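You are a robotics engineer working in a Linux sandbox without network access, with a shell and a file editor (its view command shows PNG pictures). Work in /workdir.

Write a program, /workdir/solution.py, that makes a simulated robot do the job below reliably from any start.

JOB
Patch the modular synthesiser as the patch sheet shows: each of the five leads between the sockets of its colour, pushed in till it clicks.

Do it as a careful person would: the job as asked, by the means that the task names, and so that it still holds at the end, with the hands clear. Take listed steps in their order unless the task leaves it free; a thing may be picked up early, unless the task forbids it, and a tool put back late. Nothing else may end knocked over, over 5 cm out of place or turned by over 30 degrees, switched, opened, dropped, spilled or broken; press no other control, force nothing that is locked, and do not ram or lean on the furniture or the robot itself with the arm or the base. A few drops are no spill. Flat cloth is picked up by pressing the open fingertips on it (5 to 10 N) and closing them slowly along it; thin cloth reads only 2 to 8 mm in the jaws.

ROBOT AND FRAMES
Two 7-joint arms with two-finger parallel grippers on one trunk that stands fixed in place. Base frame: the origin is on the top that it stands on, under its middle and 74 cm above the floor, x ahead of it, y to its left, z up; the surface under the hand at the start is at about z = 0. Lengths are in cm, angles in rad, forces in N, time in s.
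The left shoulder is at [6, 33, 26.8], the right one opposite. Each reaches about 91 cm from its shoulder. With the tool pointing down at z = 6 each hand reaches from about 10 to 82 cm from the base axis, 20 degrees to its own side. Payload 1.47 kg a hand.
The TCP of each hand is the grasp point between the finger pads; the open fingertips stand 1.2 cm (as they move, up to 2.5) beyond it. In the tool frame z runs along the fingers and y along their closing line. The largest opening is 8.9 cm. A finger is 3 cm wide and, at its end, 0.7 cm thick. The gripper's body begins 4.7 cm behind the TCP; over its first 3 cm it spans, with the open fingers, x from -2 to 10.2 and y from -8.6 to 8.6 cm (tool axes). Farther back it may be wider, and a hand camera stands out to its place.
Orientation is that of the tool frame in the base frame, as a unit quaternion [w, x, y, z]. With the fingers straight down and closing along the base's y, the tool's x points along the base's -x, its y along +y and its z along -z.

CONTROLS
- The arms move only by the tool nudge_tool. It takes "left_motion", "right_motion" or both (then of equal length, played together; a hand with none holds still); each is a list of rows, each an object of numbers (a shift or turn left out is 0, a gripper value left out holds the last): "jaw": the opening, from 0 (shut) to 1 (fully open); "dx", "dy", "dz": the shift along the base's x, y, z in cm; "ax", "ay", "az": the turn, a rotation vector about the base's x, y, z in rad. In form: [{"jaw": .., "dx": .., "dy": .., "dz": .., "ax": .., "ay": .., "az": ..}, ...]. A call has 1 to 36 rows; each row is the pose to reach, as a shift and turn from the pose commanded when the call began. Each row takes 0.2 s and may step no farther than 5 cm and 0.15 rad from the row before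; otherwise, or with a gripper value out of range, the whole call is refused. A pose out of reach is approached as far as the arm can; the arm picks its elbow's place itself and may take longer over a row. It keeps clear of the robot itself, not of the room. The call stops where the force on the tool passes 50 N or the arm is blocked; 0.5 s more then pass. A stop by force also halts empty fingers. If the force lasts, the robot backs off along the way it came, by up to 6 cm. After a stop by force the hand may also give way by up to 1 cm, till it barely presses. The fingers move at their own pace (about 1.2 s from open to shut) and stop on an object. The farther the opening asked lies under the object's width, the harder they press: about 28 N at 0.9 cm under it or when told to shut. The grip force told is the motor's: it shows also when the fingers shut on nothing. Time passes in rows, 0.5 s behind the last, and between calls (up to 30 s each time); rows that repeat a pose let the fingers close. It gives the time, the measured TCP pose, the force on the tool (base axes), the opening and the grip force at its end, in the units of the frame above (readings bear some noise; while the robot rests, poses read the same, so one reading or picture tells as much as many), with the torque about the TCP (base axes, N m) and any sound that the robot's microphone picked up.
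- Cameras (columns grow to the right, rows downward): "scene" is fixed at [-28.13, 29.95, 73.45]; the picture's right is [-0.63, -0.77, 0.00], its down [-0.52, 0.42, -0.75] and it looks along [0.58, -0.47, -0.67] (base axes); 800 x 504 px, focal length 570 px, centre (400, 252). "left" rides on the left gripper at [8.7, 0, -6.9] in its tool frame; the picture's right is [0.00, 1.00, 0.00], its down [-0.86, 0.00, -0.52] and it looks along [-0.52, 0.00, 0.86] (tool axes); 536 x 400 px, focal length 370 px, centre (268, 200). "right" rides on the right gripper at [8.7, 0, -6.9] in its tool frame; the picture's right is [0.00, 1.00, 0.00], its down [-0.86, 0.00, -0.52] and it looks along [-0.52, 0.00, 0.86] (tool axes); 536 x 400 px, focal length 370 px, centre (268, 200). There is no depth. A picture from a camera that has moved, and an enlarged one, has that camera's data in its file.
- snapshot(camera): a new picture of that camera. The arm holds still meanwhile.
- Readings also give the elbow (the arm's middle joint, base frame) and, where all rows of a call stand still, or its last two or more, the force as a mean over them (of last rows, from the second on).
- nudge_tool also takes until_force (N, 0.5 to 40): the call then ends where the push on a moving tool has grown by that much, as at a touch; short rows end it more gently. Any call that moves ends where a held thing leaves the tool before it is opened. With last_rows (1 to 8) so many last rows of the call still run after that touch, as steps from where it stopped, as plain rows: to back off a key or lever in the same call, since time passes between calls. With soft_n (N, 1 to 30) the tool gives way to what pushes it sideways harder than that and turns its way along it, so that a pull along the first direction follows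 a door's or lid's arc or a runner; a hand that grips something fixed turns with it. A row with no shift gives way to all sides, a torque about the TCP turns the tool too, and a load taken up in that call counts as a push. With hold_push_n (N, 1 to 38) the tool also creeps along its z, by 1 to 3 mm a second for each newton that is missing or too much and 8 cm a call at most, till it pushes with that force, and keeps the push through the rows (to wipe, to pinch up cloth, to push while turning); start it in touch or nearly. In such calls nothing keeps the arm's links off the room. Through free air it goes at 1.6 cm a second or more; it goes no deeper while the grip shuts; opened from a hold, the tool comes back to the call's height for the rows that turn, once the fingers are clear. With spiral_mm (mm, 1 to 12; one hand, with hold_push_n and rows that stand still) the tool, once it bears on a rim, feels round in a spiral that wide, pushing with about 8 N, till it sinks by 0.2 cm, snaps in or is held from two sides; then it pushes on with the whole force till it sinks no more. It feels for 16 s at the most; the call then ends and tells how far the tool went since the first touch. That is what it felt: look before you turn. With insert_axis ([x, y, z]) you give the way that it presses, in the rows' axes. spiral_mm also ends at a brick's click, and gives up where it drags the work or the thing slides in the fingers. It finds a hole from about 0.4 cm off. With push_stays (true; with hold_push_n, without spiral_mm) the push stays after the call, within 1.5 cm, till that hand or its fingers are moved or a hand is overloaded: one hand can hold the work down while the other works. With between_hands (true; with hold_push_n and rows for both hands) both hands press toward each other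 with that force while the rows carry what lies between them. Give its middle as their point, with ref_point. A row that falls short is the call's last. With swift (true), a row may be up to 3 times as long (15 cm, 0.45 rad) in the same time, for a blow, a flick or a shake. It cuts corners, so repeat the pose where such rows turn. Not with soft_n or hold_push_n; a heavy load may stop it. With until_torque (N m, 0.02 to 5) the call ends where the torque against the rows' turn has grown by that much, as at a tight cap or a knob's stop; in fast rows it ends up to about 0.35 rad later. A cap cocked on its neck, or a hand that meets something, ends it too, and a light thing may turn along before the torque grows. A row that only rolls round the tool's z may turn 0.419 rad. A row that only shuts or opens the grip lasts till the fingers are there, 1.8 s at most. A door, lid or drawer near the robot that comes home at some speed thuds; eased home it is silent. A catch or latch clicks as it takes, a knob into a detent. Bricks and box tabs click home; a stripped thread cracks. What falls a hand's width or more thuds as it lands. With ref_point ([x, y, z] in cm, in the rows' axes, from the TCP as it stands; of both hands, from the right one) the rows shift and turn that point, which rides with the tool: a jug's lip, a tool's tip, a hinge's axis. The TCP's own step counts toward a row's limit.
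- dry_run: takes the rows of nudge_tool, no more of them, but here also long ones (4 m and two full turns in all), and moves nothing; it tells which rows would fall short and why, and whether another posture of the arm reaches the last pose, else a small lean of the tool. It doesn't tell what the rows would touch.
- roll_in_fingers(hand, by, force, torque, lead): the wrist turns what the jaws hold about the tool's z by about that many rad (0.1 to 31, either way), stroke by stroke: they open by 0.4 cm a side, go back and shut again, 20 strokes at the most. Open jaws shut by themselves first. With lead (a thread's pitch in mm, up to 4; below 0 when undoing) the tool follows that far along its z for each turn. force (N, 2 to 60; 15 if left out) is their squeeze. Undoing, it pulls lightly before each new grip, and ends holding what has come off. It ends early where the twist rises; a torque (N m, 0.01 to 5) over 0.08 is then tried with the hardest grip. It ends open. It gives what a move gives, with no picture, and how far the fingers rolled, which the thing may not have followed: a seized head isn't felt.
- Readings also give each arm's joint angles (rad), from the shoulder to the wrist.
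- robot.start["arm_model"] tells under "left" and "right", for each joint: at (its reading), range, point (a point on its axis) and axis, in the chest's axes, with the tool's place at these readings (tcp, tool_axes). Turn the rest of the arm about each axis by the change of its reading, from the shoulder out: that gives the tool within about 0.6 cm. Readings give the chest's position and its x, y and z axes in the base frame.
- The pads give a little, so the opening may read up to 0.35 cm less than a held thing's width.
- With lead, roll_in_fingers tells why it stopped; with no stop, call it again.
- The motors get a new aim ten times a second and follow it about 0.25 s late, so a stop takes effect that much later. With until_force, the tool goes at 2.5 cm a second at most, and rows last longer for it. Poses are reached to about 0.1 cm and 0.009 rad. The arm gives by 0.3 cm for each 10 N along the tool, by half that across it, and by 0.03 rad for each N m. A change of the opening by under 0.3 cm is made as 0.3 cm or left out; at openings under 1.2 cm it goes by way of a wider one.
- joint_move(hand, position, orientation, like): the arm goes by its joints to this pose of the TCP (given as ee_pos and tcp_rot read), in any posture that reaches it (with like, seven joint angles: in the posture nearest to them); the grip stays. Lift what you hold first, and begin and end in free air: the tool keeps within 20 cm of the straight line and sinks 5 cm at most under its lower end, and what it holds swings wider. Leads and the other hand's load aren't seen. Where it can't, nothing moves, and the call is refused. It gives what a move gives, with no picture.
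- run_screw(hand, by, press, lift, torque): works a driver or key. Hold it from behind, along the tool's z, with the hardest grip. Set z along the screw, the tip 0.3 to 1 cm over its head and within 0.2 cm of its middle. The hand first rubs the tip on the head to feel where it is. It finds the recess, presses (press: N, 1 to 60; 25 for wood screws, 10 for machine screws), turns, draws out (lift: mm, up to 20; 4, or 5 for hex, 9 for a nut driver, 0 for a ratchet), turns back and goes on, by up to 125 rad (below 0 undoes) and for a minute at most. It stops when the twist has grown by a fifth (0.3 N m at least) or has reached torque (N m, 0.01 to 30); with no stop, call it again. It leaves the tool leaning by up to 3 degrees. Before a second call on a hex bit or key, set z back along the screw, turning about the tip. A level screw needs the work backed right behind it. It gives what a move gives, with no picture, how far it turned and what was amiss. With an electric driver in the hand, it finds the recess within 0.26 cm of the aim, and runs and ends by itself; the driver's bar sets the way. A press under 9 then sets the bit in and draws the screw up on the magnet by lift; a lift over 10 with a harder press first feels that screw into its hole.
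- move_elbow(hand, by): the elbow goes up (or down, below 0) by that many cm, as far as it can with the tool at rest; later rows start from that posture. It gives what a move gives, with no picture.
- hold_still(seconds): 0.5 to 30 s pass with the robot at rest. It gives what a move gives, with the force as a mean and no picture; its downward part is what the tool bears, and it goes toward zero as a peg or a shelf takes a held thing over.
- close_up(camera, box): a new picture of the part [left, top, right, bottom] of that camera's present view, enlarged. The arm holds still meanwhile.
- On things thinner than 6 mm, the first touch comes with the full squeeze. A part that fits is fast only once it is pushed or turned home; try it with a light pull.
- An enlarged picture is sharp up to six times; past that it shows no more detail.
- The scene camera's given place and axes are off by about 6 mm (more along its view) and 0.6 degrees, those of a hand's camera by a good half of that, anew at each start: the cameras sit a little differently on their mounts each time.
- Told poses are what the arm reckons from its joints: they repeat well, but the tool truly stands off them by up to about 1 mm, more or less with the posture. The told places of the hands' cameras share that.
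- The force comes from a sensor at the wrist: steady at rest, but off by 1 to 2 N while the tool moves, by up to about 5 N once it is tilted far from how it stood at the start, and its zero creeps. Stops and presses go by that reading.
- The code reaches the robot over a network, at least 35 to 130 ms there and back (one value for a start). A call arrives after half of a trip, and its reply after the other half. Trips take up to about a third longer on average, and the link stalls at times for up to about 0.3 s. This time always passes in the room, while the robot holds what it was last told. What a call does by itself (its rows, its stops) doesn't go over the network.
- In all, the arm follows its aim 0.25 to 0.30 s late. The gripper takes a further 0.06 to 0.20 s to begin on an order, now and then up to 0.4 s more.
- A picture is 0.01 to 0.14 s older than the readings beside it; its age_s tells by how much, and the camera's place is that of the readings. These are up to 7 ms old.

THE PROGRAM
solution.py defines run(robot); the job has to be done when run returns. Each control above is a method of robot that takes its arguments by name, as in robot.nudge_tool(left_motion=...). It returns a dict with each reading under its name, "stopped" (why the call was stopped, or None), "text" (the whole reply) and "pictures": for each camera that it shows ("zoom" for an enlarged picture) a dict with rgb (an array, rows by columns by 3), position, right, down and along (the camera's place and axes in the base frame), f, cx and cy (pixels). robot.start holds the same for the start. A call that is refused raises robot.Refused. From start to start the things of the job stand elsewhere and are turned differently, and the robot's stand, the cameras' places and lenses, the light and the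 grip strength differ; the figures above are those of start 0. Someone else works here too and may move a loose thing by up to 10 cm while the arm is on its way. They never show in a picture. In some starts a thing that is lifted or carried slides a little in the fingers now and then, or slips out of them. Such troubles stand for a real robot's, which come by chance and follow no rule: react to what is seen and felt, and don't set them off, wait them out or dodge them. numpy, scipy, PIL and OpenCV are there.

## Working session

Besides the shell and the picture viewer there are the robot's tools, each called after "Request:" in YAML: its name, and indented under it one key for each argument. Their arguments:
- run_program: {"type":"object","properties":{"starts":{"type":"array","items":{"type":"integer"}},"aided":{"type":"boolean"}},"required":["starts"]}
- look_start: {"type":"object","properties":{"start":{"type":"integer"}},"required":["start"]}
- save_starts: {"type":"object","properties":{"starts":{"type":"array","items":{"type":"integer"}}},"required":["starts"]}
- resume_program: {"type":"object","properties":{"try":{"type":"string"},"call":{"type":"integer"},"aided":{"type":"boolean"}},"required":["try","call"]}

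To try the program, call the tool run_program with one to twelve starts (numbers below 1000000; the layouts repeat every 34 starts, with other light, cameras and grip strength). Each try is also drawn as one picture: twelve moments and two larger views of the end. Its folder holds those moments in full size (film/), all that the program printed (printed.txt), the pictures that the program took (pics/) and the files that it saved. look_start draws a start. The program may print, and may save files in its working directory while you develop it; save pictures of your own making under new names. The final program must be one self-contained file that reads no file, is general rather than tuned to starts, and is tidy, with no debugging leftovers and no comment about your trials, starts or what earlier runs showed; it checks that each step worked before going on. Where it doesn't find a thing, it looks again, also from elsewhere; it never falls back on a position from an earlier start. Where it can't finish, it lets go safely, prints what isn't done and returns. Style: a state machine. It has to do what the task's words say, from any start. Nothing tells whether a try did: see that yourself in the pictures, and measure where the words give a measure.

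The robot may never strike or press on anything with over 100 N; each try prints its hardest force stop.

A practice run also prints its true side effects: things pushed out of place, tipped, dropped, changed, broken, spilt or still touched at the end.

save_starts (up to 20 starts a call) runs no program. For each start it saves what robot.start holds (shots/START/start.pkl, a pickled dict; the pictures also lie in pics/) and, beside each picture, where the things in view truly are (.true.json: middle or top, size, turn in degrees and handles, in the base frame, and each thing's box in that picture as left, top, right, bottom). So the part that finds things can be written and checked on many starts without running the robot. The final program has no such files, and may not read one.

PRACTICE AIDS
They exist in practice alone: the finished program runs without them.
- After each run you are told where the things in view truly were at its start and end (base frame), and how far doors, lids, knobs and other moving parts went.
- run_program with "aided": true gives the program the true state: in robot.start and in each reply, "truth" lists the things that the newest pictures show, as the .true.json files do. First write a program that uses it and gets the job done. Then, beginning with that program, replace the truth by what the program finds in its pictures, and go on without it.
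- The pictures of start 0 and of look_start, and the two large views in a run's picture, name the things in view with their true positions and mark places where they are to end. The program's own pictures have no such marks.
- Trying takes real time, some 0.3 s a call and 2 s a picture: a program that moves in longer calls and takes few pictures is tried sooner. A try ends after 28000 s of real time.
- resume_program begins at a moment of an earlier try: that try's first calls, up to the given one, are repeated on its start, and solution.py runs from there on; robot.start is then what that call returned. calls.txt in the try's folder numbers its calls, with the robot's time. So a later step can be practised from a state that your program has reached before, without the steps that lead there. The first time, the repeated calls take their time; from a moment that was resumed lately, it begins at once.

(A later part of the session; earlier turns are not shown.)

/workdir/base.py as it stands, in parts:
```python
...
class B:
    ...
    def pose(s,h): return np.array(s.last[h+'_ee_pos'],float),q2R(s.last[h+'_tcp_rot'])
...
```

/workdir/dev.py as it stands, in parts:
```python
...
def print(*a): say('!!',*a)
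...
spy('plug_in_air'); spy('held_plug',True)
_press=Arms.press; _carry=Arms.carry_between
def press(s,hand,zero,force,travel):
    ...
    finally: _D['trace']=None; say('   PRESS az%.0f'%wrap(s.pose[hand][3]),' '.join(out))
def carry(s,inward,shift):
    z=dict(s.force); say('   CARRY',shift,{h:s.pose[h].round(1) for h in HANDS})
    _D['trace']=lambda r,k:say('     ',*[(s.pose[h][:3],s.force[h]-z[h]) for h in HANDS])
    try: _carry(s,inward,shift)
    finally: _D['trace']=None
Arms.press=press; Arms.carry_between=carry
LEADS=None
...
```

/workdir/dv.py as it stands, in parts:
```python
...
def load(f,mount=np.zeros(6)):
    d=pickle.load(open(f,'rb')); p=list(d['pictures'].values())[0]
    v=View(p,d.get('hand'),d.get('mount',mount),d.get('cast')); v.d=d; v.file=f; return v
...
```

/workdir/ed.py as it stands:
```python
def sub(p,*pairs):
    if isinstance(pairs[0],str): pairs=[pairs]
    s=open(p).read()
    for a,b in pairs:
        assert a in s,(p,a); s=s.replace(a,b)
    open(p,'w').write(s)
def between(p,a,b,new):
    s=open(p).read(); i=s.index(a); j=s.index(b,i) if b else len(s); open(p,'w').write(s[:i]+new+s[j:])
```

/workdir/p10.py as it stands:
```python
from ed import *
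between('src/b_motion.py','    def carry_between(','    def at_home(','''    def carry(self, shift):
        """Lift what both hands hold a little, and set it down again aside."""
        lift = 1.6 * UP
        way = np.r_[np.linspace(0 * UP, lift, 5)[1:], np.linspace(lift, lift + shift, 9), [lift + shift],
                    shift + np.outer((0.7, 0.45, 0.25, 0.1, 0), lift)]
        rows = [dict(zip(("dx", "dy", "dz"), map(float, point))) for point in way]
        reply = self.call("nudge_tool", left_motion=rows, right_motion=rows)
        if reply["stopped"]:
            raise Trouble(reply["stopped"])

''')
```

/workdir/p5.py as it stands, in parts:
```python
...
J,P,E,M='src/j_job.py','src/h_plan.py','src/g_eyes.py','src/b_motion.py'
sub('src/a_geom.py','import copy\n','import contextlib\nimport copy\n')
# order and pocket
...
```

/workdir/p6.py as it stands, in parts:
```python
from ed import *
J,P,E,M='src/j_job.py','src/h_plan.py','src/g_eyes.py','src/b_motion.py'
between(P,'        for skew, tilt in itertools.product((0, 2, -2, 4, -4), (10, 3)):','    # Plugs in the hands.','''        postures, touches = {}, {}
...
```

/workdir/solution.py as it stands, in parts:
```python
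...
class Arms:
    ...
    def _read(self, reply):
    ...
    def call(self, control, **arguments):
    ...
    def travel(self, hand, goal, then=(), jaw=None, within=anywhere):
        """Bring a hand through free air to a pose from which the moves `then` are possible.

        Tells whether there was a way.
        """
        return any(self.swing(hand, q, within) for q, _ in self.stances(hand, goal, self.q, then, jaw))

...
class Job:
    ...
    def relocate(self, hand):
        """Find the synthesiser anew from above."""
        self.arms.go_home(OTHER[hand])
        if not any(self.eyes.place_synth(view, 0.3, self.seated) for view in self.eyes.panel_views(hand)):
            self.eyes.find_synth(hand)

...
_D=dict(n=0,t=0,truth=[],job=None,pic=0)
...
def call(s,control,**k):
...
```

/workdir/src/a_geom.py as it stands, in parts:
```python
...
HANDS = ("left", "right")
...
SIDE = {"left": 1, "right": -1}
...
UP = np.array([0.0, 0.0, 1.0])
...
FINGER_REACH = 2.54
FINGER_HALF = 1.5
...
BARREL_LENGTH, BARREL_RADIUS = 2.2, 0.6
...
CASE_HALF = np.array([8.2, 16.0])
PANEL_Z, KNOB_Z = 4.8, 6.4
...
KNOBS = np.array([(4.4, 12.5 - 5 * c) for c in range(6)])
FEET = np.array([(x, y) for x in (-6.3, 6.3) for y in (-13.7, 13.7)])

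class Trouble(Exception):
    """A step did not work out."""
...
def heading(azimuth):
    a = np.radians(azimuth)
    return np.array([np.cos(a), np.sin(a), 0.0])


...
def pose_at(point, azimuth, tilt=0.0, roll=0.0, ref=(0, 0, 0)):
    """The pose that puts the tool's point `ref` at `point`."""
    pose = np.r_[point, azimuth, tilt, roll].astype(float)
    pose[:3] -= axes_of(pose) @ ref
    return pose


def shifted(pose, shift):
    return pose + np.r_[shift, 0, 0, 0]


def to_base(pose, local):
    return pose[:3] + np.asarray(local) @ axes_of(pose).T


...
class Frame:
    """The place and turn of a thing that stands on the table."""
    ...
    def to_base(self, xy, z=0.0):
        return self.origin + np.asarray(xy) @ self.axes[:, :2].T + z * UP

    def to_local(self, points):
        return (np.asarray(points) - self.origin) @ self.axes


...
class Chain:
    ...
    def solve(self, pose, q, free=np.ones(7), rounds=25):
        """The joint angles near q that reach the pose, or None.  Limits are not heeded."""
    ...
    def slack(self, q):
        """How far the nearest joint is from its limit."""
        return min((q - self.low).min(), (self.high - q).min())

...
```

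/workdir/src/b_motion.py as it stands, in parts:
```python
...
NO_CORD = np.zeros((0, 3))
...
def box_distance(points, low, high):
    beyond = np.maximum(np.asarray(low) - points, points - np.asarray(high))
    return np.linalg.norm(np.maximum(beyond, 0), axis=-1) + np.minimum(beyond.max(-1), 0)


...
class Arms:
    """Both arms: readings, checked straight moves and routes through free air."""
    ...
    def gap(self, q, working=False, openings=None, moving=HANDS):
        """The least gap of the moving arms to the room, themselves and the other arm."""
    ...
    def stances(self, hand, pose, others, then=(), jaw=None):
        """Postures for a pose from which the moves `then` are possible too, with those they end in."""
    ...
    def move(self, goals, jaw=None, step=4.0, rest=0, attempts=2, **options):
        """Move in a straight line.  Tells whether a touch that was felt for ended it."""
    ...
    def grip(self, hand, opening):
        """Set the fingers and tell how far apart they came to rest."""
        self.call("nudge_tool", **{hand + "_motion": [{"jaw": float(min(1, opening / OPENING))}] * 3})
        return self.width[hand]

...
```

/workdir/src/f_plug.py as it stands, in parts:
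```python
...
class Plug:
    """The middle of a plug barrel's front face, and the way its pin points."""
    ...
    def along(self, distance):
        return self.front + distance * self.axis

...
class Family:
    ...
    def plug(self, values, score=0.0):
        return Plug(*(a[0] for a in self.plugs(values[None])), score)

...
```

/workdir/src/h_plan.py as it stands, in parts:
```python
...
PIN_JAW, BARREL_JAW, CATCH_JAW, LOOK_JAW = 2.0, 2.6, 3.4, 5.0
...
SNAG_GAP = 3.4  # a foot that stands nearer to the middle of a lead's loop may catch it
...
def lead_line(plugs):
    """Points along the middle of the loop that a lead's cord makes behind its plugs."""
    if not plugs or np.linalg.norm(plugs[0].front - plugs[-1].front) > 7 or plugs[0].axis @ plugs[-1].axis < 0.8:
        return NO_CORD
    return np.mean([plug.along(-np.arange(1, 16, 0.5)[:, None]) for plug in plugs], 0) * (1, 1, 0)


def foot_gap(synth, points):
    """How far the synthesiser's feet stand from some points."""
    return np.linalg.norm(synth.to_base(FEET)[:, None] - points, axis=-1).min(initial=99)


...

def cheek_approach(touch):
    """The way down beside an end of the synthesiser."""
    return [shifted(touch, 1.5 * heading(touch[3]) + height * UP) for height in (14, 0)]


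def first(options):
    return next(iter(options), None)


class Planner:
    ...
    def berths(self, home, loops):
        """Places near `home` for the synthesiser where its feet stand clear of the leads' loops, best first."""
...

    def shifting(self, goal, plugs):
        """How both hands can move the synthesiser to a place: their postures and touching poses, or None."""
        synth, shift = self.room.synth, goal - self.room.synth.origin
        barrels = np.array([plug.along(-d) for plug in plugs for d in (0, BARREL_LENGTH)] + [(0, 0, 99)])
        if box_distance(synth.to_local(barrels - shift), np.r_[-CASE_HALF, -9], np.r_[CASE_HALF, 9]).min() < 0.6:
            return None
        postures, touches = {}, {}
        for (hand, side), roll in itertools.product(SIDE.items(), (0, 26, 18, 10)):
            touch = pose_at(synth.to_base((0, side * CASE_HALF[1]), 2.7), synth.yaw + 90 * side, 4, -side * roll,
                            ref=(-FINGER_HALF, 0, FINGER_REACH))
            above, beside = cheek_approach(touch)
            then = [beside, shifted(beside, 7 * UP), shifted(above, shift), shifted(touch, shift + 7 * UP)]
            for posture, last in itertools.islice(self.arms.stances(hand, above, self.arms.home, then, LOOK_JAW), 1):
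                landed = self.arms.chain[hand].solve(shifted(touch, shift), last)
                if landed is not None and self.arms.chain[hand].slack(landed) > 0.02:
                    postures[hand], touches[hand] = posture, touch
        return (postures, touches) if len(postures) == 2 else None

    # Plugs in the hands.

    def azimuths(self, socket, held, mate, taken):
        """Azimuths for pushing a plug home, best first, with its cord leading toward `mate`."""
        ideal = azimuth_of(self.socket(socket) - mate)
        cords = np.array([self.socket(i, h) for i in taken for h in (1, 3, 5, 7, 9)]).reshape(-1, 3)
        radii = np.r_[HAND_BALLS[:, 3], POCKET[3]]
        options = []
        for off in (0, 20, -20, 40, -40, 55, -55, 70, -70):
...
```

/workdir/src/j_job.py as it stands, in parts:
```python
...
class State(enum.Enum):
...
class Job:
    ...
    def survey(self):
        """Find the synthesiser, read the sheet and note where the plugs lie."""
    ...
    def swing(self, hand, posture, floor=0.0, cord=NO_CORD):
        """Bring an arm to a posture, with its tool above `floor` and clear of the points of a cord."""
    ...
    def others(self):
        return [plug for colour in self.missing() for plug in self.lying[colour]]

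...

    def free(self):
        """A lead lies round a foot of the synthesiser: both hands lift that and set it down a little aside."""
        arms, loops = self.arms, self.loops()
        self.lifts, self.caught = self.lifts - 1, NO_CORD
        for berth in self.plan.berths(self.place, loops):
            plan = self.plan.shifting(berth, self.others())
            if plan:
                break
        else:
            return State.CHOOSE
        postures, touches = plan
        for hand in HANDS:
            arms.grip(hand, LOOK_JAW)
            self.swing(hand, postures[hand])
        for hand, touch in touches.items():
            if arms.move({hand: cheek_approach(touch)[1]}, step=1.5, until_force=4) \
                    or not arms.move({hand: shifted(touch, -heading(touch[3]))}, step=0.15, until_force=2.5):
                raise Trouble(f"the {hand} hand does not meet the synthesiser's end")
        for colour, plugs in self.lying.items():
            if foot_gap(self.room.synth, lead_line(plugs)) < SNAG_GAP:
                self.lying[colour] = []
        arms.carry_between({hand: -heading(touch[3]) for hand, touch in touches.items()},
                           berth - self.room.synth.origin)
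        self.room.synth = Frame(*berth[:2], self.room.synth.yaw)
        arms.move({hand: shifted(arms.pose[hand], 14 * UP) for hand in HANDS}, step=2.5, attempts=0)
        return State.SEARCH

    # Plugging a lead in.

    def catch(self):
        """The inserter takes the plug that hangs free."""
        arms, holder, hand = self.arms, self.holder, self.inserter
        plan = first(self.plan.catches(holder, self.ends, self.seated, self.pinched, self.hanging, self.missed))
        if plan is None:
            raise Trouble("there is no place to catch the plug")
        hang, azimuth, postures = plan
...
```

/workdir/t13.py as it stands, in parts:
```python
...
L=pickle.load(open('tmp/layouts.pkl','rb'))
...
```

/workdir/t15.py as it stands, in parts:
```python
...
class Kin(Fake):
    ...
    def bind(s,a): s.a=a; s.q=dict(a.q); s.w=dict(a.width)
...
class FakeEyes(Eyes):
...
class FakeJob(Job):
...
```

```bash
cd /workdir && cat >> p10.py <<'EOF'
sub('src/a_geom.py','FEET = np.array(','CHEEK_Y, CHEEK_THICKNESS = 15.5, 1.0  # the boards at its ends stand a little proud of the panel\nFEET = np.array(')
between('src/h_plan.py','def cheek_approach(','def first(','''def cheek_approach(place, azimuth):
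    """The way down to a pinch of one of the synthesiser's cheeks."""
    return [pose_at(place + height * UP, azimuth, ref=(0, 0, FINGER_REACH)) for height in (13, 0.8, 0)]


''')
between('src/h_plan.py','    def shifting(','    # Plugs in the hands.','''    def shifting(self, goal, plugs):
        """How both hands can move the synthesiser to a place: for each its posture and its way down, or None."""
        synth, shift = self.room.synth, goal - self.room.synth.origin
        barrels = np.array([plug.along(-d) for plug in plugs for d in (0, BARREL_LENGTH)] + [(0, 0, 99)])
        if box_distance(synth.to_local(barrels - shift), np.r_[-CASE_HALF, -9], np.r_[CASE_HALF, 9]).min() < 0.6:
            return None
        for askew in (0, 2, -2):
            q, plan = dict(self.arms.home), {}
            for (hand, side), turned in itertools.product(SIDE.items(), (0, 180)):
                poses = cheek_approach(synth.to_base((-side * askew, side * CHEEK_Y), PANEL_Z), synth.yaw + turned)
                then = poses[1:] + [shifted(pose, shift) for pose in poses[::-1]]
                stance = hand not in plan and first(self.arms.stances(hand, poses[0], q, then, BARREL_JAW))
                if stance:
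                    q[hand], plan[hand] = stance[0], (stance[0], poses)
            if len(plan) == 2:
                return plan
        return None

''')
between('src/j_job.py','    def free(','    # Plugging a lead in.','''    def free(self):
        """A lead lies round a foot of the synthesiser: both hands lift that by its cheeks and set it down aside."""
        arms, loops = self.arms, self.loops()
        self.lifts, self.caught = self.lifts - 1, NO_CORD
        for berth in self.plan.berths(self.place, loops):
            plan = self.plan.shifting(berth, self.others())
            if plan:
                break
        else:
            self.lifts = 0
            return State.CHOOSE
        for hand, (posture, _) in plan.items():
            arms.grip(hand, BARREL_JAW)
            self.swing(hand, posture)
        for hand, (_, (_, near, touch)) in plan.items():
            if arms.move({hand: near}, step=1.5, until_force=4) \\
                    or not arms.move({hand: shifted(touch, -0.8 * UP)}, step=0.08, attempts=0, until_force=2.5):
                raise Trouble(f"the {hand} hand does not meet the panel")
        if any(abs(arms.grip(hand, 0) - CHEEK_THICKNESS) > 0.2 for hand in HANDS):
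            raise Trouble("the hands get no hold on the synthesiser")
        for colour, plugs in self.lying.items():
            if foot_gap(self.room.synth, lead_line(plugs)) < SNAG_GAP:
                self.lying[colour] = []
        arms.carry(berth - self.room.synth.origin)
        self.room.synth = Frame(*berth[:2], self.room.synth.yaw)
        for hand in HANDS:
            arms.grip(hand, BARREL_JAW)
        arms.move({hand: shifted(arms.pose[hand], 13 * UP) for hand in HANDS}, step=2.5, attempts=0)
        return State.SEARCH

''')
sub('dev.py',('_carry=Arms.carry_between','_carry=Arms.carry'),('def carry(s,inward,shift):','def carry(s,shift):'),('_carry(s,inward,shift)','_carry(s,shift)'),('Arms.carry_between=carry','Arms.carry=carry'))
EOF
python p10.py && cat mk.sh && bash mk.sh && cat t13.py | head -30; cat > t70.py <<'EOF'
from t15 import *
for n in eval(sys.argv[1]):
    r=Kin(n); j=FakeJob(r); r.bind(j.arms); r.job=j; j.eyes=FakeEyes(j.arms,j.room); j.eyes.l=L[n]
    j.lying.update({c:[Plug(p+.9*heading(az),heading(az)) for p,az in ps] for c,ps in L[n]['plugs'].items()})
    j.survey(); t=time.time(); g=foot_gap(j.room.synth,j.loops()); out=''
    B=j.plan.berths(j.place,j.loops())
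    for i,b in enumerate(B):
        p=j.plan.shifting(b,j.others())
        if p:
            out='berth %d/%d %s gap %.1f'%(i,len(B),(b-j.place).round(1),foot_gap(Frame(*b[:2],j.room.synth.yaw),j.loops()))+' '.join(' %s az%.0f x%.0f'%(h,v[1][0][3]-j.room.synth.yaw,j.room.synth.to_local(v[1][0][:3])[0]) for h,v in p.items())
            out+=str([j.arms.swing(h,v[0]) for h,v in p.items()]); break
    print(n,np.round(L[n]['synth'],1),'gap %.1f'%g,'SNAG' if g<SNAG_GAP else '',out or 'NONE of %d'%len(B),'%.0fs'%(time.time()-t),flush=True)
EOF
python t70.py "[2,4,11,12,24,25,31,32,3,17]"
```

```text
# usage: mk.sh [python line ...]  -> dev build
cat src/[a-z]_*.py dev.py > solution.py
for l in "$@"; do echo "$l" >> solution.py; done
python -c "import ast;ast.parse(open('solution.py').read())"
from dv import *
L=pickle.load(open('tmp/layouts.pkl','rb'))
PATCH=dict(red=[0,1],yellow=[2,7],green=[4,8],blue=[3,6],white=[9,10])
class Fake:
    class Refused(Exception): pass
    def __init__(s,n): s.start=pickle.load(open(f'shots/{n}/start.pkl','rb'))
def setup(n):
    room=Room(); a=Arms(Fake(n),room); l=L[n]; room.synth=Frame(*l['synth']); room.sheet=Frame(*(l['sheet'] or (38,l['synth'][1],0)))
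    return a,room,Planner(a,room),{c:[Plug(p+.9*heading(az),heading(az)) for p,az in ps] for c,ps in l['plugs'].items()}
if __name__=='__main__':
  for n in range(int(sys.argv[1]),34,2):
    a,room,P,plugs=setup(n); t=time.time(); out=[]; taken=[]
    for c in('red','white','yellow','green','blue'):
        txt=c[0]+':'
        for h in HANDS:
            ends=sorted(PATCH[c],key=lambda i:SIDE[h]*SOCKETS[i][1])
            pk=[x for x in (P.pick(h,p) for p in plugs.get(c,[])) if x]
            fit=P.lead_fits(h,ends,taken)
            txt+=(h[0].upper() if fit else h[0])+('%.1f'%min(pk)[0] if pk else '---')
        out.append(txt); taken+=PATCH[c]
    print('%2d'%n,' '.join(out),'%.0fs'%(time.time()-t))
2 [22.7  1.3  4. ] gap 0.3 SNAG berth 0/5 [ 0.  -4.2  0. ] gap 4.4 left az0 x-0  right az0 x0[True, True] 0s
4 [23.3 -0.7 -4. ] gap 0.0 SNAG berth 0/4 [0.  4.2 0. ] gap 4.0 left az0 x0  right az0 x-0[True, True] 0s
11 [26.8 -9.3  4. ] gap 0.8 SNAG berth 0/4 [ 0.  -4.2  0. ] gap 4.7 left az0 x-0  right az0 x0[True, True] 0s
12 [ 24.8  10.5 -10. ] gap 3.3 SNAG berth 0/4 [1.3 2.3 0. ] gap 3.9 left az0 x0  right az0 x-0[True, True] 0s
24 [ 24.3 -24.5   3. ] gap 1.4 SNAG NONE of 9 1s
25 [21.7 -2.2  8. ] gap 2.6 SNAG berth 5/10 [1.3 2.3 0. ] gap 4.3 left az0 x0  right az0 x-0[True, True] 1s
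31 [ 24.2 -10.3  -8. ] gap 2.0 SNAG NONE of 8 1s
32 [25.8 -8.7 -7. ] gap 2.8 SNAG NONE of 6 1s
3 [20.5  4.2 -4. ] gap 4.1  NONE of 13 1s
17 [ 23.3 -14.3   3. ] gap 3.9  NONE of 9 1s
```

```bash
cd /workdir && cat > t71.py <<'EOF'
from t15 import *
for n in eval(sys.argv[1]):
    r=Kin(n); j=FakeJob(r); r.bind(j.arms); r.job=j; j.eyes=FakeEyes(j.arms,j.room); j.eyes.l=L[n]
    j.lying.update({c:[Plug(p+.9*heading(az),heading(az)) for p,az in ps] for c,ps in L[n]['plugs'].items()})
    j.survey(); a=j.arms; S=j.room.synth
    print(n,L[n]['synth'],'sheet',L[n]['sheet'],[(b-j.place)[:2].round(1).tolist() for b in j.plan.berths(j.place,j.loops())])
    barrels = np.array([plug.along(-d) for plug in j.others() for d in (0, BARREL_LENGTH)] + [(0, 0, 99)])
    print('  barrels',[round(box_distance(S.to_local(barrels - (b-j.place)), np.r_[-CASE_HALF, -9], np.r_[CASE_HALF, 9]).min(),1) for b in j.plan.berths(j.place,j.loops())])
    for h,side in SIDE.items():
      for ask in (0,2):
        for turned in(0,180):
            poses=cheek_approach(S.to_base((ask*-side,side*CHEEK_Y),PANEL_Z),S.yaw+turned); o=[]
            for p in (poses[0],poses[2]):
                for sw in(0,.7,-.7):
                    q=a.chain[h].posture(p,sw)
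                    o.append('--' if q is None else 'g%.1f s%.2f'%(a.gap({**a.home,h:q},True,{h:2.6},[h]),a.chain[h].slack(q)))
            print('   ',h,ask,turned,'%.1f'%np.linalg.norm(poses[0][:2]-(6,33*side)),o)
EOF
python t71.py "[24,31,32,3]"
```

```text
24 (np.float64(24.33333333333337), np.float64(-24.50000000000039), np.float64(3.0)) sheet None [[0.0, 4.2], [-2.1, 3.6], [-3.6, 2.1], [0.0, 2.6], [-1.3, 2.3], [2.1, 3.6], [-2.3, 1.3], [3.6, 2.1], [-4.2, 0.0]]
  barrels [np.float64(3.0), np.float64(1.6), np.float64(2.7), np.float64(3.7), np.float64(3.2), np.float64(5.1), np.float64(3.8), np.float64(6.2), np.float64(4.5)]
    left 0 0 45.5 ['g7.1 s0.90', 'g7.1 s0.90', 'g7.1 s0.90', 'g0.6 s0.75', 'g0.6 s0.76', 'g0.6 s0.76']
    left 0 180 45.5 ['g4.7 s0.90', 'g4.7 s0.90', 'g4.7 s0.90', 'g0.6 s0.75', 'g0.6 s0.76', 'g0.6 s0.76']
    left 2 0 44.9 ['g5.8 s0.88', 'g5.8 s0.88', 'g5.8 s0.88', 'g0.6 s0.73', 'g0.6 s0.73', 'g0.6 s0.73']
    left 2 180 44.9 ['g3.9 s0.88', 'g3.9 s0.88', 'g3.9 s0.88', 'g0.6 s0.73', 'g0.6 s0.73', 'g0.6 s0.73']
    right 0 0 20.4 ['g8.2 s0.18', 'g1.5 s0.25', 'g6.6 s0.25', '--', '--', '--']
    right 0 180 20.4 ['g2.8 s0.18', 'g0.3 s0.25', 'g1.4 s0.25', '--', '--', '--']
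    right 2 0 22.2 ['g6.7 s0.22', 'g2.4 s0.27', 'g6.7 s0.27', '--', '--', '--']
    right 2 180 22.2 ['g4.5 s0.22', 'g1.9 s0.27', 'g3.0 s0.24', '--', '--', '--']
31 (np.float64(24.166666666666703), np.float64(-10.333333333333925), np.float64(-8.0)) sheet (38.6, -10.5, 2.0) [[-1.3, -2.3], [0.0, -2.6], [-3.6, -2.1], [1.3, -2.3], [-2.3, -1.3], [-2.1, -3.6], [-4.2, 0.0], [3.6, -2.1]]
  barrels [np.float64(2.8), np.float64(2.6), np.float64(2.6), np.float64(3.2), np.float64(3.6), np.float64(1.3), np.float64(3.2), np.float64(3.6)]
    left 0 0 34.6 ['g7.6 s0.54', 'g7.6 s0.55', 'g7.6 s0.55', 'g0.6 s0.36', 'g0.6 s0.36', 'g0.6 s0.36']
    left 0 180 34.6 ['g11.9 s0.54', 'g11.9 s0.40', 'g11.9 s0.55', 'g0.6 s0.36', 'g0.6 s0.36', 'g0.6 s0.36']
    left 2 0 33.2 ['g9.5 s0.50', 'g9.5 s0.52', 'g9.5 s0.52', 'g0.6 s0.31', 'g0.6 s0.32', 'g0.6 s0.32']
    left 2 180 33.2 ['g12.5 s0.50', 'g12.5 s0.40', 'g12.5 s0.52', 'g0.6 s0.31', 'g0.6 s0.32', 'g0.6 s0.32']
    right 0 0 17.6 ['g6.3 s0.13', '--', '--', '--', '--', '--']
    right 0 180 17.6 ['g0.9 s0.13', '--', '--', '--', '--', '--']
    right 2 0 19.3 ['g7.9 s0.16', 'g1.8 s0.24', 'g6.0 s0.24', '--', '--', '--']
    right 2 180 19.3 ['g2.4 s0.16', 'g-3.3 s0.24', 'g1.8 s0.24', '--', '--', '--']
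32 (np.float64(25.83333333333337), np.float64(-8.666666666667282), np.float64(-7.0)) sheet None [[0.0, 2.6], [0.0, 4.2], [1.3, 2.3], [-2.1, 3.6], [2.1, 3.6], [-1.3, 2.3]]
  barrels [np.float64(7.5), np.float64(7.3), np.float64(8.0), np.float64(5.3), np.float64(9.4), np.float64(6.2)]
    left 0 0 34.1 ['g6.2 s0.52', 'g6.2 s0.54', 'g6.2 s0.54', 'g0.6 s0.34', 'g0.6 s0.35', 'g0.6 s0.35']
    left 0 180 34.1 ['g11.9 s0.52', 'g11.9 s0.34', 'g11.9 s0.54', 'g0.6 s0.34', 'g0.6 s0.35', 'g0.6 s0.35']
    left 2 0 32.7 ['g8.1 s0.48', 'g8.1 s0.50', 'g8.1 s0.50', 'g0.6 s0.29', 'g0.6 s0.30', 'g0.6 s0.30']
    left 2 180 32.7 ['g12.5 s0.48', 'g12.5 s0.34', 'g12.5 s0.50', 'g0.6 s0.29', 'g0.6 s0.30', 'g0.6 s0.30']
    right 0 0 20.1 ['g8.7 s0.17', 'g2.8 s0.24', 'g6.9 s0.24', '--', '--', '--']
    right 0 180 20.1 ['g3.4 s0.17', 'g-2.1 s0.14', 'g3.0 s0.24', '--', '--', '--']
    right 2 0 21.7 ['g7.9 s0.21', 'g4.6 s0.27', 'g7.9 s0.27', '--', '--', '--']
    right 2 180 21.7 ['g4.9 s0.21', '--', 'g4.2 s0.27', '--', '--', '--']
3 (np.float64(20.50000000000003), np.float64(4.1666666666658685), np.float64(-4.0)) sheet (33.900000000000006, 2.2, 1.0) [[0.0, 2.6], [0.0, 4.2], [1.3, 2.3], [-1.3, 2.3], [2.3, 1.3], [-2.1, 3.6], [2.1, 3.6], [2.6, 0.0], [2.3, -1.3], [3.6, 2.1], [1.3, -2.3], [-3.6, 2.1], [-2.3, 1.3]]
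  barrels [np.float64(1.6), np.float64(0.1), np.float64(1.9), np.float64(2.1), np.float64(2.8), np.float64(0.8), np.float64(0.5), np.float64(4.1), np.float64(5.0), np.float64(1.9), np.float64(3.7), np.float64(2.4), np.float64(3.1)]
    left 0 0 20.5 ['g7.8 s0.18', 'g7.2 s0.25', 'g4.1 s0.25', '--', '--', '--']
    left 0 180 20.5 ['g4.3 s0.18', '--', 'g2.5 s0.25', '--', '--', '--']
    left 2 0 19.0 ['g7.4 s0.15', 'g5.8 s0.23', 'g2.0 s0.23', '--', '--', '--']
    left 2 180 19.0 ['g3.3 s0.15', 'g2.0 s0.11', 'g1.4 s0.23', '--', '--', '--']
    right 0 0 25.5 ['g10.4 s0.29', 'g9.5 s0.33', 'g10.4 s0.33', '--', '--', '--']
    right 0 180 25.5 ['g11.9 s0.29', 'g7.6 s0.33', 'g11.2 s0.33', '--', '--', '--']
    right 2 0 26.5 ['g8.5 s0.32', 'g8.5 s0.35', 'g8.5 s0.35', '--', 'g0.2 s0.11', 'g0.2 s0.11']
    right 2 180 26.5 ['g11.6 s0.32', 'g8.0 s0.35', 'g11.6 s0.35', '--', 'g0.2 s0.11', 'g0.2 s0.11']
```

```bash
cd /workdir && sed -n '/^class Chain/,$p' src/a_geom.py; cat > t72.py <<'EOF'
from t15 import *
r=Kin(24); j=FakeJob(r); a=j.arms; c=a.chain['right']
for az in(0,90,180):
  for d in (16,17,18,19,20,21,22):
    o=[]
    for sw in(0,.7,-.7):
        q=c.posture(np.array([6+22,-33,25,az,0,0.]),sw)
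        for k in np.linspace(0,1,12): q=c.solve(np.array([6+22+(d-22)*k,-33,25-19*k,az,0,0.]),q)
        o.append('%.2f q4 %.2f gap %.1f'%(c.slack(q),q[3],a.gap({'right':q},True,{'right':2.6})))
    print(az,d,o)
EOF
python t72.py | head -14
```

```text
class Chain:
    """The kinematics of one arm, solved the way its controller does."""

    def __init__(self, model, chest):
        self.low, self.high = np.array(model["range"]).T
        self.low[3], self.high[3] = 0.55, 3.04  # the elbow is neither stretched nor fully folded
        self._set(np.array(model["point"]) + chest, np.array(model["axis"]),
                  np.array(model["tcp"]) + chest, np.array(model["tool_axes"]).T)
        tcp, axes, points, joint_axes, _, _ = self.forward(-np.array(model["at"]))
        self._set(points, joint_axes, tcp, axes)
        self.shoulder = points[0]

    def _set(self, points, joint_axes, tcp, axes):
        self.points, self.tcp, self.axes = points, tcp, axes
        self.joint_axes = joint_axes / np.linalg.norm(joint_axes, axis=1)[:, None]
        self.cross = np.array([np.cross(np.eye(3), a) for a in self.joint_axes])
        self.cross2 = self.cross @ self.cross

    def forward(self, q):
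        steps = (np.eye(3) + np.sin(q)[:, None, None] * self.cross
                 + (1 - np.cos(q))[:, None, None] * self.cross2)
        turns, shifts = np.empty((8, 3, 3)), np.zeros((8, 3))
        turns[0] = np.eye(3)
        points = np.empty((7, 3))
        for i in range(7):
            points[i] = turns[i] @ self.points[i] + shifts[i]
            turns[i + 1] = turns[i] @ steps[i]
            shifts[i + 1] = points[i] - turns[i + 1] @ self.points[i]
        joint_axes = np.einsum("nij,nj->ni", turns[:7], self.joint_axes)
        return (turns[7] @ self.tcp + shifts[7], turns[7] @ self.axes,
                points, joint_axes, turns, shifts)

    def solve(self, pose, q, free=np.ones(7), rounds=25):
        """The joint angles near q that reach the pose, or None.  Limits are not heeded."""
        goal = axes_of(pose)
        for _ in range(rounds):
            tcp, axes, points, a, _, _ = self.forward(q)
            error = np.r_[(pose[:3] - tcp) / 30, rotvec_of(goal @ axes.T)]
            if np.abs(error).max() < 2e-3:
                return q
            lever = (tcp - points) / 30
            jacobian = free * np.vstack([(a[:, [1, 2, 0]] * lever[:, [2, 0, 1]]
                                          - a[:, [2, 0, 1]] * lever[:, [1, 2, 0]]).T, a.T])
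            step = jacobian.T @ np.linalg.solve(jacobian @ jacobian.T + 1e-4 * np.eye(6), error)
            q = q + step * min(1, 0.5 / np.abs(step).max())
        return None

    def posture(self, pose, swivel):
        """The posture for a pose with the elbow up and the third joint at `swivel`, or None."""
        wrist = to_base(pose, (0, 0, -22)) - self.shoulder
        stretch = np.clip(np.linalg.norm(wrist) / 66, 0.15, 0.95)
        bend = np.pi - 2 * np.arcsin(stretch)
        lean = np.arctan2(np.hypot(*wrist[:2]), wrist[2]) - bend / 2
        outward = np.arctan2(wrist[1], wrist[0]) * self.joint_axes[0, 2]
        q = np.array([outward - swivel, lean, swivel, bend, 0, np.pi - lean - bend, 0])
        _, axes, _, joint_axes, _, _ = self.forward(q)
        along, x, goal = joint_axes[6], axes[:, 0], axes_of(pose)[:, 0]
        q[6] = np.arctan2(np.cross(x, goal) @ along, x @ goal)
        q = self.solve(pose, q, np.arange(7) != 2)
        if q is None:
            return None
        q[::2] = (q[::2] + np.pi) % (2 * np.pi) - np.pi
        return q if self.slack(q) > 0.1 else None

    def slack(self, q):
        """How far the nearest joint is from its limit."""
        return min((q - self.low).min(), (self.high - q).min())

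    def balls(self, q, opening):
        tcp, axes, _, _, turns, shifts = self.forward(q)
        link = ARM_BALLS[:, 0].astype(int)
        arm = np.einsum("nij,nj->ni", turns[link], ARM_BALLS[:, 1:4] + self.shoulder) + shifts[link]
        hand = HAND_BALLS[:, :3] + np.outer(HAND_BALLS[:, 4], [0, opening, 0])
        return np.vstack([arm, tcp + hand @ axes.T])AttributeError: 'NoneType' object has no attribute 'sin'

The above exception was the direct cause of the following exception:

Traceback (most recent call last):
  File "/workdir/t72.py", line 8, in <module>
    for k in np.linspace(0,1,12): q=c.solve(np.array([6+22+(d-22)*k,-33,25-19*k,az,0,0.]),q)
                                    ~~~~~~~^^^^^^^^^^^^^^^^^^^^^^^^^^^^^^^^^^^^^^^^^^^^^^^^^
  File "/workdir/src/a_geom.py", line 192, in solve
    tcp, axes, points, a, _, _ = self.forward(q)
                                 ~~~~~~~~~~~~^^^
  File "/workdir/src/a_geom.py", line 175, in forward
    steps = (np.eye(3) + np.sin(q)[:, None, None] * self.cross
                         ~~~~~~^^^
TypeError: loop of ufunc does not support argument 0 of type NoneType which has no callable sin method
```

```bash
cd /workdir && cat > t72.py <<'EOF'
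from t15 import *
r=Kin(24); j=FakeJob(r); a=j.arms; c=a.chain['right']
print(r.start['arm_model']['right']['range'])
for az in(0,):
  for d in (16,17,18,19,20,21,22):
    o=[]
    for sw in(0,.7,-.7):
        q=c.posture(np.array([6+22,-33,25,az,0,0.]),sw)
        if q is None: continue
        for k in np.linspace(0,1,12):
            if q is not None: q=c.solve(np.array([6+22+(d-22)*k,-33,25-19*k,az,0,0.]),q)
        o.append('none' if q is None else '%.2f q4 %.2f gap %.1f'%(c.slack(q),q[3],a.gap({'right':q},True,{'right':2.6})))
    print(az,d,o)
EOF
python t72.py | head -14
```

```text
[[-3.05433, 3.05433], [-2.02458, 2.05949], [-3.05433, 3.05433], [-0.05236, 3.15905], [-3.05433, 3.05433], [-1.65806, 3.10669], [-3.05433, 3.05433]]
0 16 ['-0.27 q4 3.31 gap -1.9']
0 17 ['-0.23 q4 3.27 gap -1.1']
0 18 ['-0.20 q4 3.24 gap -0.3']
0 19 ['-0.17 q4 3.21 gap -1.3']
0 20 ['-0.13 q4 3.17 gap -2.3']
0 21 ['-0.10 q4 3.14 gap -3.3']
0 22 ['-0.07 q4 3.11 gap -4.3']
```

```bash
cd /workdir && sed -i 's/for az in(0,):/for az in(90,):/' t72.py && python t72.py | head -14
```

```text
[[-3.05433, 3.05433], [-2.02458, 2.05949], [-3.05433, 3.05433], [-0.05236, 3.15905], [-3.05433, 3.05433], [-1.65806, 3.10669], [-3.05433, 3.05433]]
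90 16 ['-0.27 q4 3.31 gap -1.9']
90 17 ['-0.23 q4 3.27 gap -1.1']
90 18 ['-0.20 q4 3.24 gap -0.2']
90 19 ['-0.17 q4 3.21 gap 0.6']
90 20 ['-0.13 q4 3.17 gap 1.5']
90 21 ['-0.10 q4 3.14 gap 2.1']
90 22 ['-0.07 q4 3.11 gap 1.1']
```

```bash
cd /workdir && cat > t72.py <<'EOF'
from t15 import *
r=Kin(24); j=FakeJob(r); a=j.arms; c=a.chain['right']
c.high[3]=9
for z in (1,6):
 for tilt in (0,-10,-20):
  for d in (17,19,21,23):
    o=[]
    for sw in(0,.7,1.2,1.6,2.0,2.4):
        q=c.posture(np.array([6+d,-33,z,180,-tilt,0.]),sw) if 0 else c.posture(np.array([6+d,-33,z,30,tilt,0.]),sw)
        o.append('none' if q is None else '%.2f g%.1f'%(q[3],a.gap({'right':q},True,{'right':2.6})))
    print(z,tilt,d,o)
EOF
python t72.py | head -30; grep -n "def axes_of" -A8 src/a_geom.py
```

```text
1 0 17 ['3.30 g-2.7', '3.25 g-2.7', 'none', '2.83 g-1.0', '3.21 g-5.0', '3.25 g-2.9']
1 0 19 ['3.23 g-0.7', '3.19 g-1.6', 'none', '3.10 g-4.6', '3.14 g-3.9', '3.18 g-1.9']
1 0 21 ['3.16 g-2.1', '3.13 g-2.1', '3.07 g-2.7', '3.03 g-2.9', '3.08 g-2.5', '3.12 g-2.1']
1 0 23 ['3.09 g-4.1', '3.07 g-4.1', '3.02 g-4.1', '2.96 g-4.1', '3.03 g-4.1', '3.06 g-4.1']
1 -10 17 ['3.01 g0.6', '3.10 g-4.0', '3.15 g-4.8', '3.32 g-6.0', 'none', 'none']
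1 -10 19 ['3.33 g-4.9', '2.98 g-1.7', '3.06 g-2.9', '3.22 g-6.3', '3.24 g-5.3', 'none']
1 -10 21 ['3.24 g-2.8', '3.16 g-2.2', 'none', '3.13 g-5.3', '3.17 g-4.5', '3.23 g-2.5']
1 -10 23 ['2.75 g-2.9', '3.09 g-2.9', 'none', '3.06 g-3.7', '3.12 g-3.3', '3.17 g-2.9']
1 -20 17 ['3.35 g-6.7', '3.34 g-6.6', '3.32 g-6.5', 'none', '3.43 g-8.0', 'none']
1 -20 19 ['3.30 g-5.3', '3.29 g-4.8', '3.28 g-6.1', 'none', 'none', 'none']
1 -20 21 ['3.25 g-3.6', '3.24 g-4.4', '3.23 g-6.0', 'none', 'none', 'none']
1 -20 23 ['3.18 g-1.8', '3.18 g-3.5', '3.18 g-5.5', '3.18 g-5.7', '3.27 g-4.8', 'none']
6 0 17 ['3.27 g-1.1', '3.24 g-2.3', '3.18 g-4.8', 'none', '3.18 g-4.6', '3.23 g-2.5']
6 0 19 ['3.21 g-0.1', '3.17 g-1.2', '3.11 g-3.6', 'none', '3.12 g-3.4', '3.17 g-1.4']
6 0 21 ['3.14 g-2.1', '3.11 g-2.1', '3.04 g-2.1', 'none', '3.05 g-2.1', '3.10 g-2.1']
6 0 23 ['3.08 g-4.0', '3.04 g-4.1', '2.98 g-4.1', 'none', '2.99 g-4.1', '3.04 g-4.1']
6 -10 17 ['3.43 g-5.0', '3.39 g-4.7', '3.35 g-5.1', 'none', 'none', 'none']
6 -10 19 ['3.34 g-3.4', '3.29 g-3.2', '3.25 g-5.7', 'none', '3.27 g-5.2', 'none']
6 -10 21 ['3.27 g-1.7', '3.21 g-2.4', '3.16 g-4.9', '3.15 g-5.6', '3.19 g-4.6', '3.24 g-2.5']
6 -10 23 ['3.20 g-2.9', '3.14 g-2.9', '3.09 g-3.4', 'none', '3.12 g-3.4', '3.17 g-2.9']
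6 -20 17 ['none', 'none', 'none', 'none', 'none', 'none']
6 -20 19 ['none', 'none', 'none', 'none', 'none', 'none']
6 -20 21 ['3.40 g-5.4', '3.33 g-4.0', '3.30 g-5.8', 'none', 'none', 'none']
6 -20 23 ['3.30 g-3.6', '3.23 g-3.2', '3.21 g-5.6', '3.21 g-6.2', '3.24 g-5.1', 'none']
79:def axes_of(pose):
80-    """The tool's axes.  At no tilt it points down; tilt > 0 lowers the camera."""
81-    azimuth, tilt, roll = np.radians(pose[3:])
82-    return (turn([0, 0, azimuth - np.pi]) @ turn([0, -tilt, 0]) @ turn([roll, 0, 0])
83-            * [-1, 1, -1])
84-
85-
86-def angles_of(axes, near=0.0):
87-    yaw, pitch, roll = Rotation.from_matrix(axes * [-1, 1, -1]).as_euler("ZYX", degrees=True)
```

```bash
cd /workdir && ls runs | tail -5; head -c 1500 runs/031*/log.txt; sed -n 1,3p runs/031*/calls.txt | cut -c1-300; ls runs/031*
```

```text
028_start65
028_start66
029_start36
030_start36
031_start36
   #47 stopped in row 13 (left hand): the force on the tool changed by as much as  [] [('left', [21.27, 16.94, 7.32], [0.1, -0.5, 0.4], 2.97)] 
   #53 stopped in row 13 (right hand): the force on the tool changed by as much as [] [('right', [23.33, -13.9, 7.28], [0.4, -0.1, 1.6], 2.97)] 
   #61 stopped in row 13 (left hand): the force on the tool changed by as much as  [] [('left', [20.96, 21.12, 7.32], [0.1, 0.1, 0.7], 3.01)] 
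   #63 stopped in row 13 (right hand): the force on the tool changed by as much as [] [('right', [23.02, -9.77, 7.3], [-0.2, 0.2, 1.1], 3.01)] 
   #71 stopped in row 14 (left hand): the force on the tool changed by as much as  [] [('left', [21.24, 16.97, 7.32], [-0.1, 0.1, 1.0], 3.01)] 
   #73 stopped in row 13 (right hand): the force on the tool changed by as much as [] [('right', [23.34, -13.92, 7.28], [0.0, 0.2, 1.1], 2.97)] 
   #84 stopped in row 14 (left hand): the force on the tool changed by as much as  [] [('left', [21.52, 12.72, 7.32], [0.0, -0.4, 0.6], 3.01)] 
   #86 stopped in row 13 (right hand): the force on the tool changed by as much as [] [('right', [23.62, -18.13, 7.31], [0.1, 0.4, 1.0], 3.01)] 
   #97 stopped in row 13 (left hand): the force on the tool changed by as much as  [] [('left', [21.22, 16.96, 7.3], [-0.1, 0.4, 0.9], 2.97)] 
   #99 stopped in row 13 (right hand): the force on the tool changed by as much as [] [('right', [23.37, -13.91, 7.29], [0.1, 0.3, 1.2], 3.01)] 
   #107 stopped in row 12 (left hand): the force on the to1 1.2 s nudge_tool
2 3.9 s joint_move
3 5.5 s joint_move
calls.txt
film
film.png
log.txt
pics
printed.txt
solution.py
v122_free_None.pkl
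```

```bash
cd /workdir && grep -n "FINGER_REACH =\|FINGER_HALF" src/a_geom.py | head -3; cat > p11.py <<'EOF'
from ed import *
between('src/h_plan.py','def cheek_approach(','def first(','''def cheek_approach(place, azimuth, tilt):
    """The way down to a pinch of one of the synthesiser's cheeks."""
    return [pose_at(place + height * UP, azimuth, tilt, ref=(FINGER_HALF * np.sign(tilt), 0, FINGER_REACH))
            for height in (13, 0.8, 0)]


''')
between('src/h_plan.py','        for askew in (0, 2, -2):','    # Plugs in the hands.','''        q, plan = dict(self.arms.home), {}
        for (hand, side), tilt, turned in itertools.product(SIDE.items(), (0, 7, 13, 19), (0, 180)):
            poses = cheek_approach(synth.to_base((0, side * CHEEK_Y), PANEL_Z), synth.yaw + turned,
                                   -tilt if turned else tilt)
            then = poses[1:] + [shifted(pose, shift) for pose in poses[::-1]]
            stance = hand not in plan and first(self.arms.stances(hand, poses[0], q, then, BARREL_JAW))
            if stance:
                q[hand], plan[hand] = stance[0], (stance[0], poses)
        return plan if len(plan) == 2 else None

''')
EOF
python p11.py; sed -i "s/' %s az%.0f x%.0f'%(h,v\[1\]\[0\]\[3\]-j.room.synth.yaw,j.room.synth.to_local(v\[1\]\[0\]\[:3\])\[0\])/' %s az%.0f t%.0f'%(h,v[1][0][3]-j.room.synth.yaw,v[1][0][4])/" t70.py; python t70.py "[2,4,11,12,24,25,31,32,3,17]"; python - <<'EOF'
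import sys; sys.argv=['x']
from t15 import *
r=Kin(2); j=FakeJob(r); c=j.arms.chain['left']; c.high[3]=9
for sw in(0,.4,.7,1,1.3,-.4,-.7,-1,-1.3):
    q=c.posture(np.array([20.96,21.12,7.32,4,0,0]),sw); print(sw,q)
print(c.shoulder)
EOF
```

```text
31:FINGER_REACH = 2.54
32:FINGER_HALF = 1.5
2 [22.7  1.3  4. ] gap 0.3 SNAG berth 0/5 [ 0.  -4.2  0. ] gap 4.4 left az0 t0  right az0 t0[True, True] 0s
4 [23.3 -0.7 -4. ] gap 0.0 SNAG berth 0/4 [0.  4.2 0. ] gap 4.0 left az0 t0  right az0 t0[True, True] 0s
11 [26.8 -9.3  4. ] gap 0.8 SNAG berth 0/4 [ 0.  -4.2  0. ] gap 4.7 left az0 t0  right az0 t0[True, True] 0s
12 [ 24.8  10.5 -10. ] gap 3.3 SNAG berth 0/4 [1.3 2.3 0. ] gap 3.9 left az0 t0  right az0 t0[True, True] 0s
24 [ 24.3 -24.5   3. ] gap 1.4 SNAG berth 0/9 [0.  4.2 0. ] gap 5.1 left az0 t0  right az0 t13[True, True] 0s
25 [21.7 -2.2  8. ] gap 2.6 SNAG berth 0/10 [0.  2.6 0. ] gap 5.0 left az0 t7  right az0 t0[True, True] 0s
31 [ 24.2 -10.3  -8. ] gap 2.0 SNAG berth 0/8 [-1.3 -2.3  0. ] gap 4.6 left az0 t0  right az0 t19[True, True] 0s
32 [25.8 -8.7 -7. ] gap 2.8 SNAG berth 0/6 [0.  2.6 0. ] gap 5.1 left az0 t0  right az0 t7[True, True] 0s
3 [20.5  4.2 -4. ] gap 4.1  berth 0/13 [0.  2.6 0. ] gap 5.9 left az0 t13  right az0 t0[True, True] 0s
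17 [ 23.3 -14.3   3. ] gap 3.9  berth 0/9 [ 0.  -2.6  0. ] gap 5.5 left az0 t0  right az0 t13[True, True] 0s
0 [ 0.67 -0.85  0.    3.19 -0.    0.81  0.74]
0.4 [ 0.43 -0.88  0.4   3.17  0.41  0.86  0.49]
0.7 [ 0.23 -0.97  0.7   3.15  0.7   0.96  0.29]
1 [-0.01 -1.18  1.    3.11  0.99  1.19  0.09]
1.3 [-0.32 -1.84  1.3   3.06  1.32  1.86 -0.16]
-0.4 [ 0.91 -0.88 -0.4   3.17 -0.41  0.86  1.  ]
-0.7 [ 1.12 -0.97 -0.7   3.15 -0.7   0.96  1.19]
-1 [ 1.35 -1.18 -1.    3.11 -0.99  1.19  1.4 ]
-1.3 [ 1.66 -1.84 -1.3   3.06 -1.32  1.86  1.65]
[ 6.01 33.02 26.79]
```

```bash
cd /workdir && cat > x2.py <<'EOF'
def run(robot):
    _D['log']=open('log.txt','w'); _D['t0']=time.time(); print=_print
    j,_D['n']=pickle.load(open('/workdir/runs/028_start36/job044.pk','rb')); a=j.arms; a.robot=robot; a._read(robot.start); _D['job']=j
    S=j.room.synth
    for sign,tl,tr in((-1,19,0),(1,13,13),(-1,0,19),(1,19,7)):
        P={h:cheek_approach(S.to_base((0,s*CHEEK_Y),PANEL_Z),S.yaw,t) for (h,s),t in zip(SIDE.items(),(tl,tr))}
        for h in HANDS:
            if abs(a.width[h]-2.6)>.3: a.grip(h,2.6); a.travel(h,P[h][0],P[h][1:])
            a.move({h:P[h][1]},step=1.5); a.move({h:shifted(P[h][2],-.8*UP)},step=.08,until_force=2.5,attempts=0)
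        z0=dict(a.force)
        for h in HANDS: a.grip(h,0)
        st=lambda:' '.join('%s%s%.2f q4 %.2f'%(S.to_local(a.pose[h][:3]),(a.force[h]-z0[h]).round(),a.width[h],a.q[h][3]) for h in HANDS)
        print('--',sign,tl,tr,st())
        try: _carry(a,4.2*sign*S.axes[:,1])
        except Trouble as e: print(e)
        print(st())
        for h in HANDS: a.grip(h,2.6)
        a.move({h:shifted(a.pose[h],2*UP) for h in HANDS})
        r=a.call('snapshot',camera='scene'); T=[t for t in r['truth'] if 'synth' in t['name']]; print(T and {k:v for k,v in T[0].items() if k in('centre','top','turn','yaw')})
        S=j.room.synth=Frame(*S.to_base((0,4.2*sign))[:2],S.yaw)
    a.move({h:shifted(a.pose[h],12*UP) for h in HANDS}); j.relocate('right'); print(j.room.synth.origin,j.room.synth.yaw)
EOF
bash mk.sh && cat x2.py >> solution.py
```

```text
(no output)
```

Request:
resume_program:
  try: "028_start36"
  call: 44
  aided: true

```text
start 36: the program ran to its end; ended at 197 s after 59 calls; force stops 0; side effects: none; picture: runs/032_start36/film.png
truly, at the start (base frame, cm): red mini lead middle [18.2, -12.5, 0.3]; red mini plug middle [8.9, -10.7, 0.6], turned -88.0 degrees; red mini plug middle [9.0, -14.9, 0.6], turned -89.0 degrees; yellow mini lead middle [26.3, 30.7, 0.3]; yellow mini plug middle [16.7, 30.1, 0.6], turned -68.0 degrees; green mini lead middle [34.4, -25.5, 0.3]; blue mini lead middle [32.8, 36.9, 0.3]; white mini lead middle [23.9, 43.7, 0.3]; patch sheet middle [39.3, -0.5, 14.7], turned -90.0 degrees; envelope knob middle [26.8, -0.7, 5.5], turned to 70.0 degrees (shut 0.0, open 300.0); filter knob middle [27.1, -5.7, 5.5], turned to 220.0 degrees (shut 0.0, open 300.0); oscillator knob middle [26.5, 4.3, 5.5],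 turned to 150.0 degrees (shut 0.0, open 300.0); noise knob middle [27.5, -10.7, 5.5], turned to 0.0 degrees (shut 0.0, open 300.0); sequencer knob middle [26.2, 9.3, 5.5], turned to 190.0 degrees (shut 0.0, open 300.0); modular synthesiser middle [22.3, 1.5, 2.6], turned -86.0 degrees; clock knob middle [25.9, 14.3, 5.5], turned to 110.0 degrees (shut 0.0, open 300.0)
truly, at the end (base frame, cm): red mini lead middle [17.9, -12.6, 0.3]; red mini plug middle [8.6, -10.7, 0.6], turned -89.0 degrees; red mini plug middle [8.7, -14.9, 0.6], turned -89.0 degrees; yellow mini lead middle [26.3, 30.7, 0.3]; yellow mini plug middle [16.7, 30.1, 0.6], turned -68.0 degrees; yellow mini plug middle [18.3, 26.2, 0.6], turned -68.0 degrees; green mini lead middle [34.4, -25.5, 0.3]; green mini plug middle [25.0, -26.0, 0.6], turned -74.0 degrees; green mini plug middle [26.1, -30.1, 0.6], turned -74.0 degrees; blue mini lead middle [32.8, 36.9, 0.3]; blue mini plug middle [23.3, 36.9, 0.6], turned -77.0 degrees; blue mini plug middle [24.2, 32.8, 0.6], turned -77.0 degrees; white mini lead middle [23.9, 43.7, 0.3]; white mini plug middle [14.4, 43.7, 0.6], turned -77.0 degrees; white mini plug middle [15.4, 39.6, 0.6], turned -77.0 degrees; patch sheet middle [39.3, -0.5, 14.7], turned -90.0 degrees
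truly, parts that move: envelope knob turns from 0 (shut) to 300 (open) degrees: 70 at the start, 70 to 70 on the way, 70 at the end; filter knob turns from 0 (shut) to 300 (open) degrees: 220 at the start, 220 to 220 on the way, 220 at the end; oscillator knob turns from 0 (shut) to 300 (open) degrees: 150 at the start, 150 to 150 on the way, 150 at the end; noise knob turns from 0 (shut) to 300 (open) degrees: 0 at the start, 0 to 0 on the way, 0 at the end; sequencer knob turns from 0 (shut) to 300 (open) degrees: 190 at the start, 190 to 190 on the way, 190 at the end; clock knob turns from 0 (shut) to 300 (open) degrees: 110 at the start, 110 to 110 on the way, 110 at the end
-- -1 19 0 [-0.56 15.5   7.68][0. 2. 0.]1.01 q4 2.89 [  0.03 -15.49   7.33][-0.  2. -1.]1.01 q4 2.98
[-0.74 11.19  7.7 ][-6. -2.  2.]1.01 q4 2.80 [ -0.19 -19.82   7.32][-7.  2.  3.]1.01 q4 3.06
[]
-- 1 13 13 [-0.88 15.39  7.61][ 0. -3.  0.]1.01 q4 2.87 [ -0.83 -15.58   7.59][ 2. -4. -0.]1.01 q4 2.92
[-1.01 19.72  7.64][-4. -2.  2.]1.01 q4 2.97 [ -1.06 -11.28   7.61][-4.  2.  0.]1.01 q4 2.85
[]
-- -1 0 19 [-0.01 15.51  7.34][0. 1. 0.]1.01 q4 3.08 [ -0.56 -15.48   7.68][ 0.  1. -0.]1.01 q4 2.76
[-0.16 11.37  7.33][-4. -0.  1.]1.01 q4 2.98 [ -0.78 -19.66   7.69][-5.  4.  2.]1.01 q4 2.84
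[]
-- 1 19 7 [-0.63 15.57  7.68][1. 4. 1.]1.01 q4 2.81 [ -1.18 -15.45   7.47][-1.  3. -0.]1.01 q4 3.00
[-0.71 19.66  7.7 ][  1.  -4. -11.]1.01 q4 2.89 [ -1.3  -11.34   7.53][  1.   3. -11.]1.01 q4 2.92
[]
[21.34  1.43  0.  ] 3.26281466041014
```

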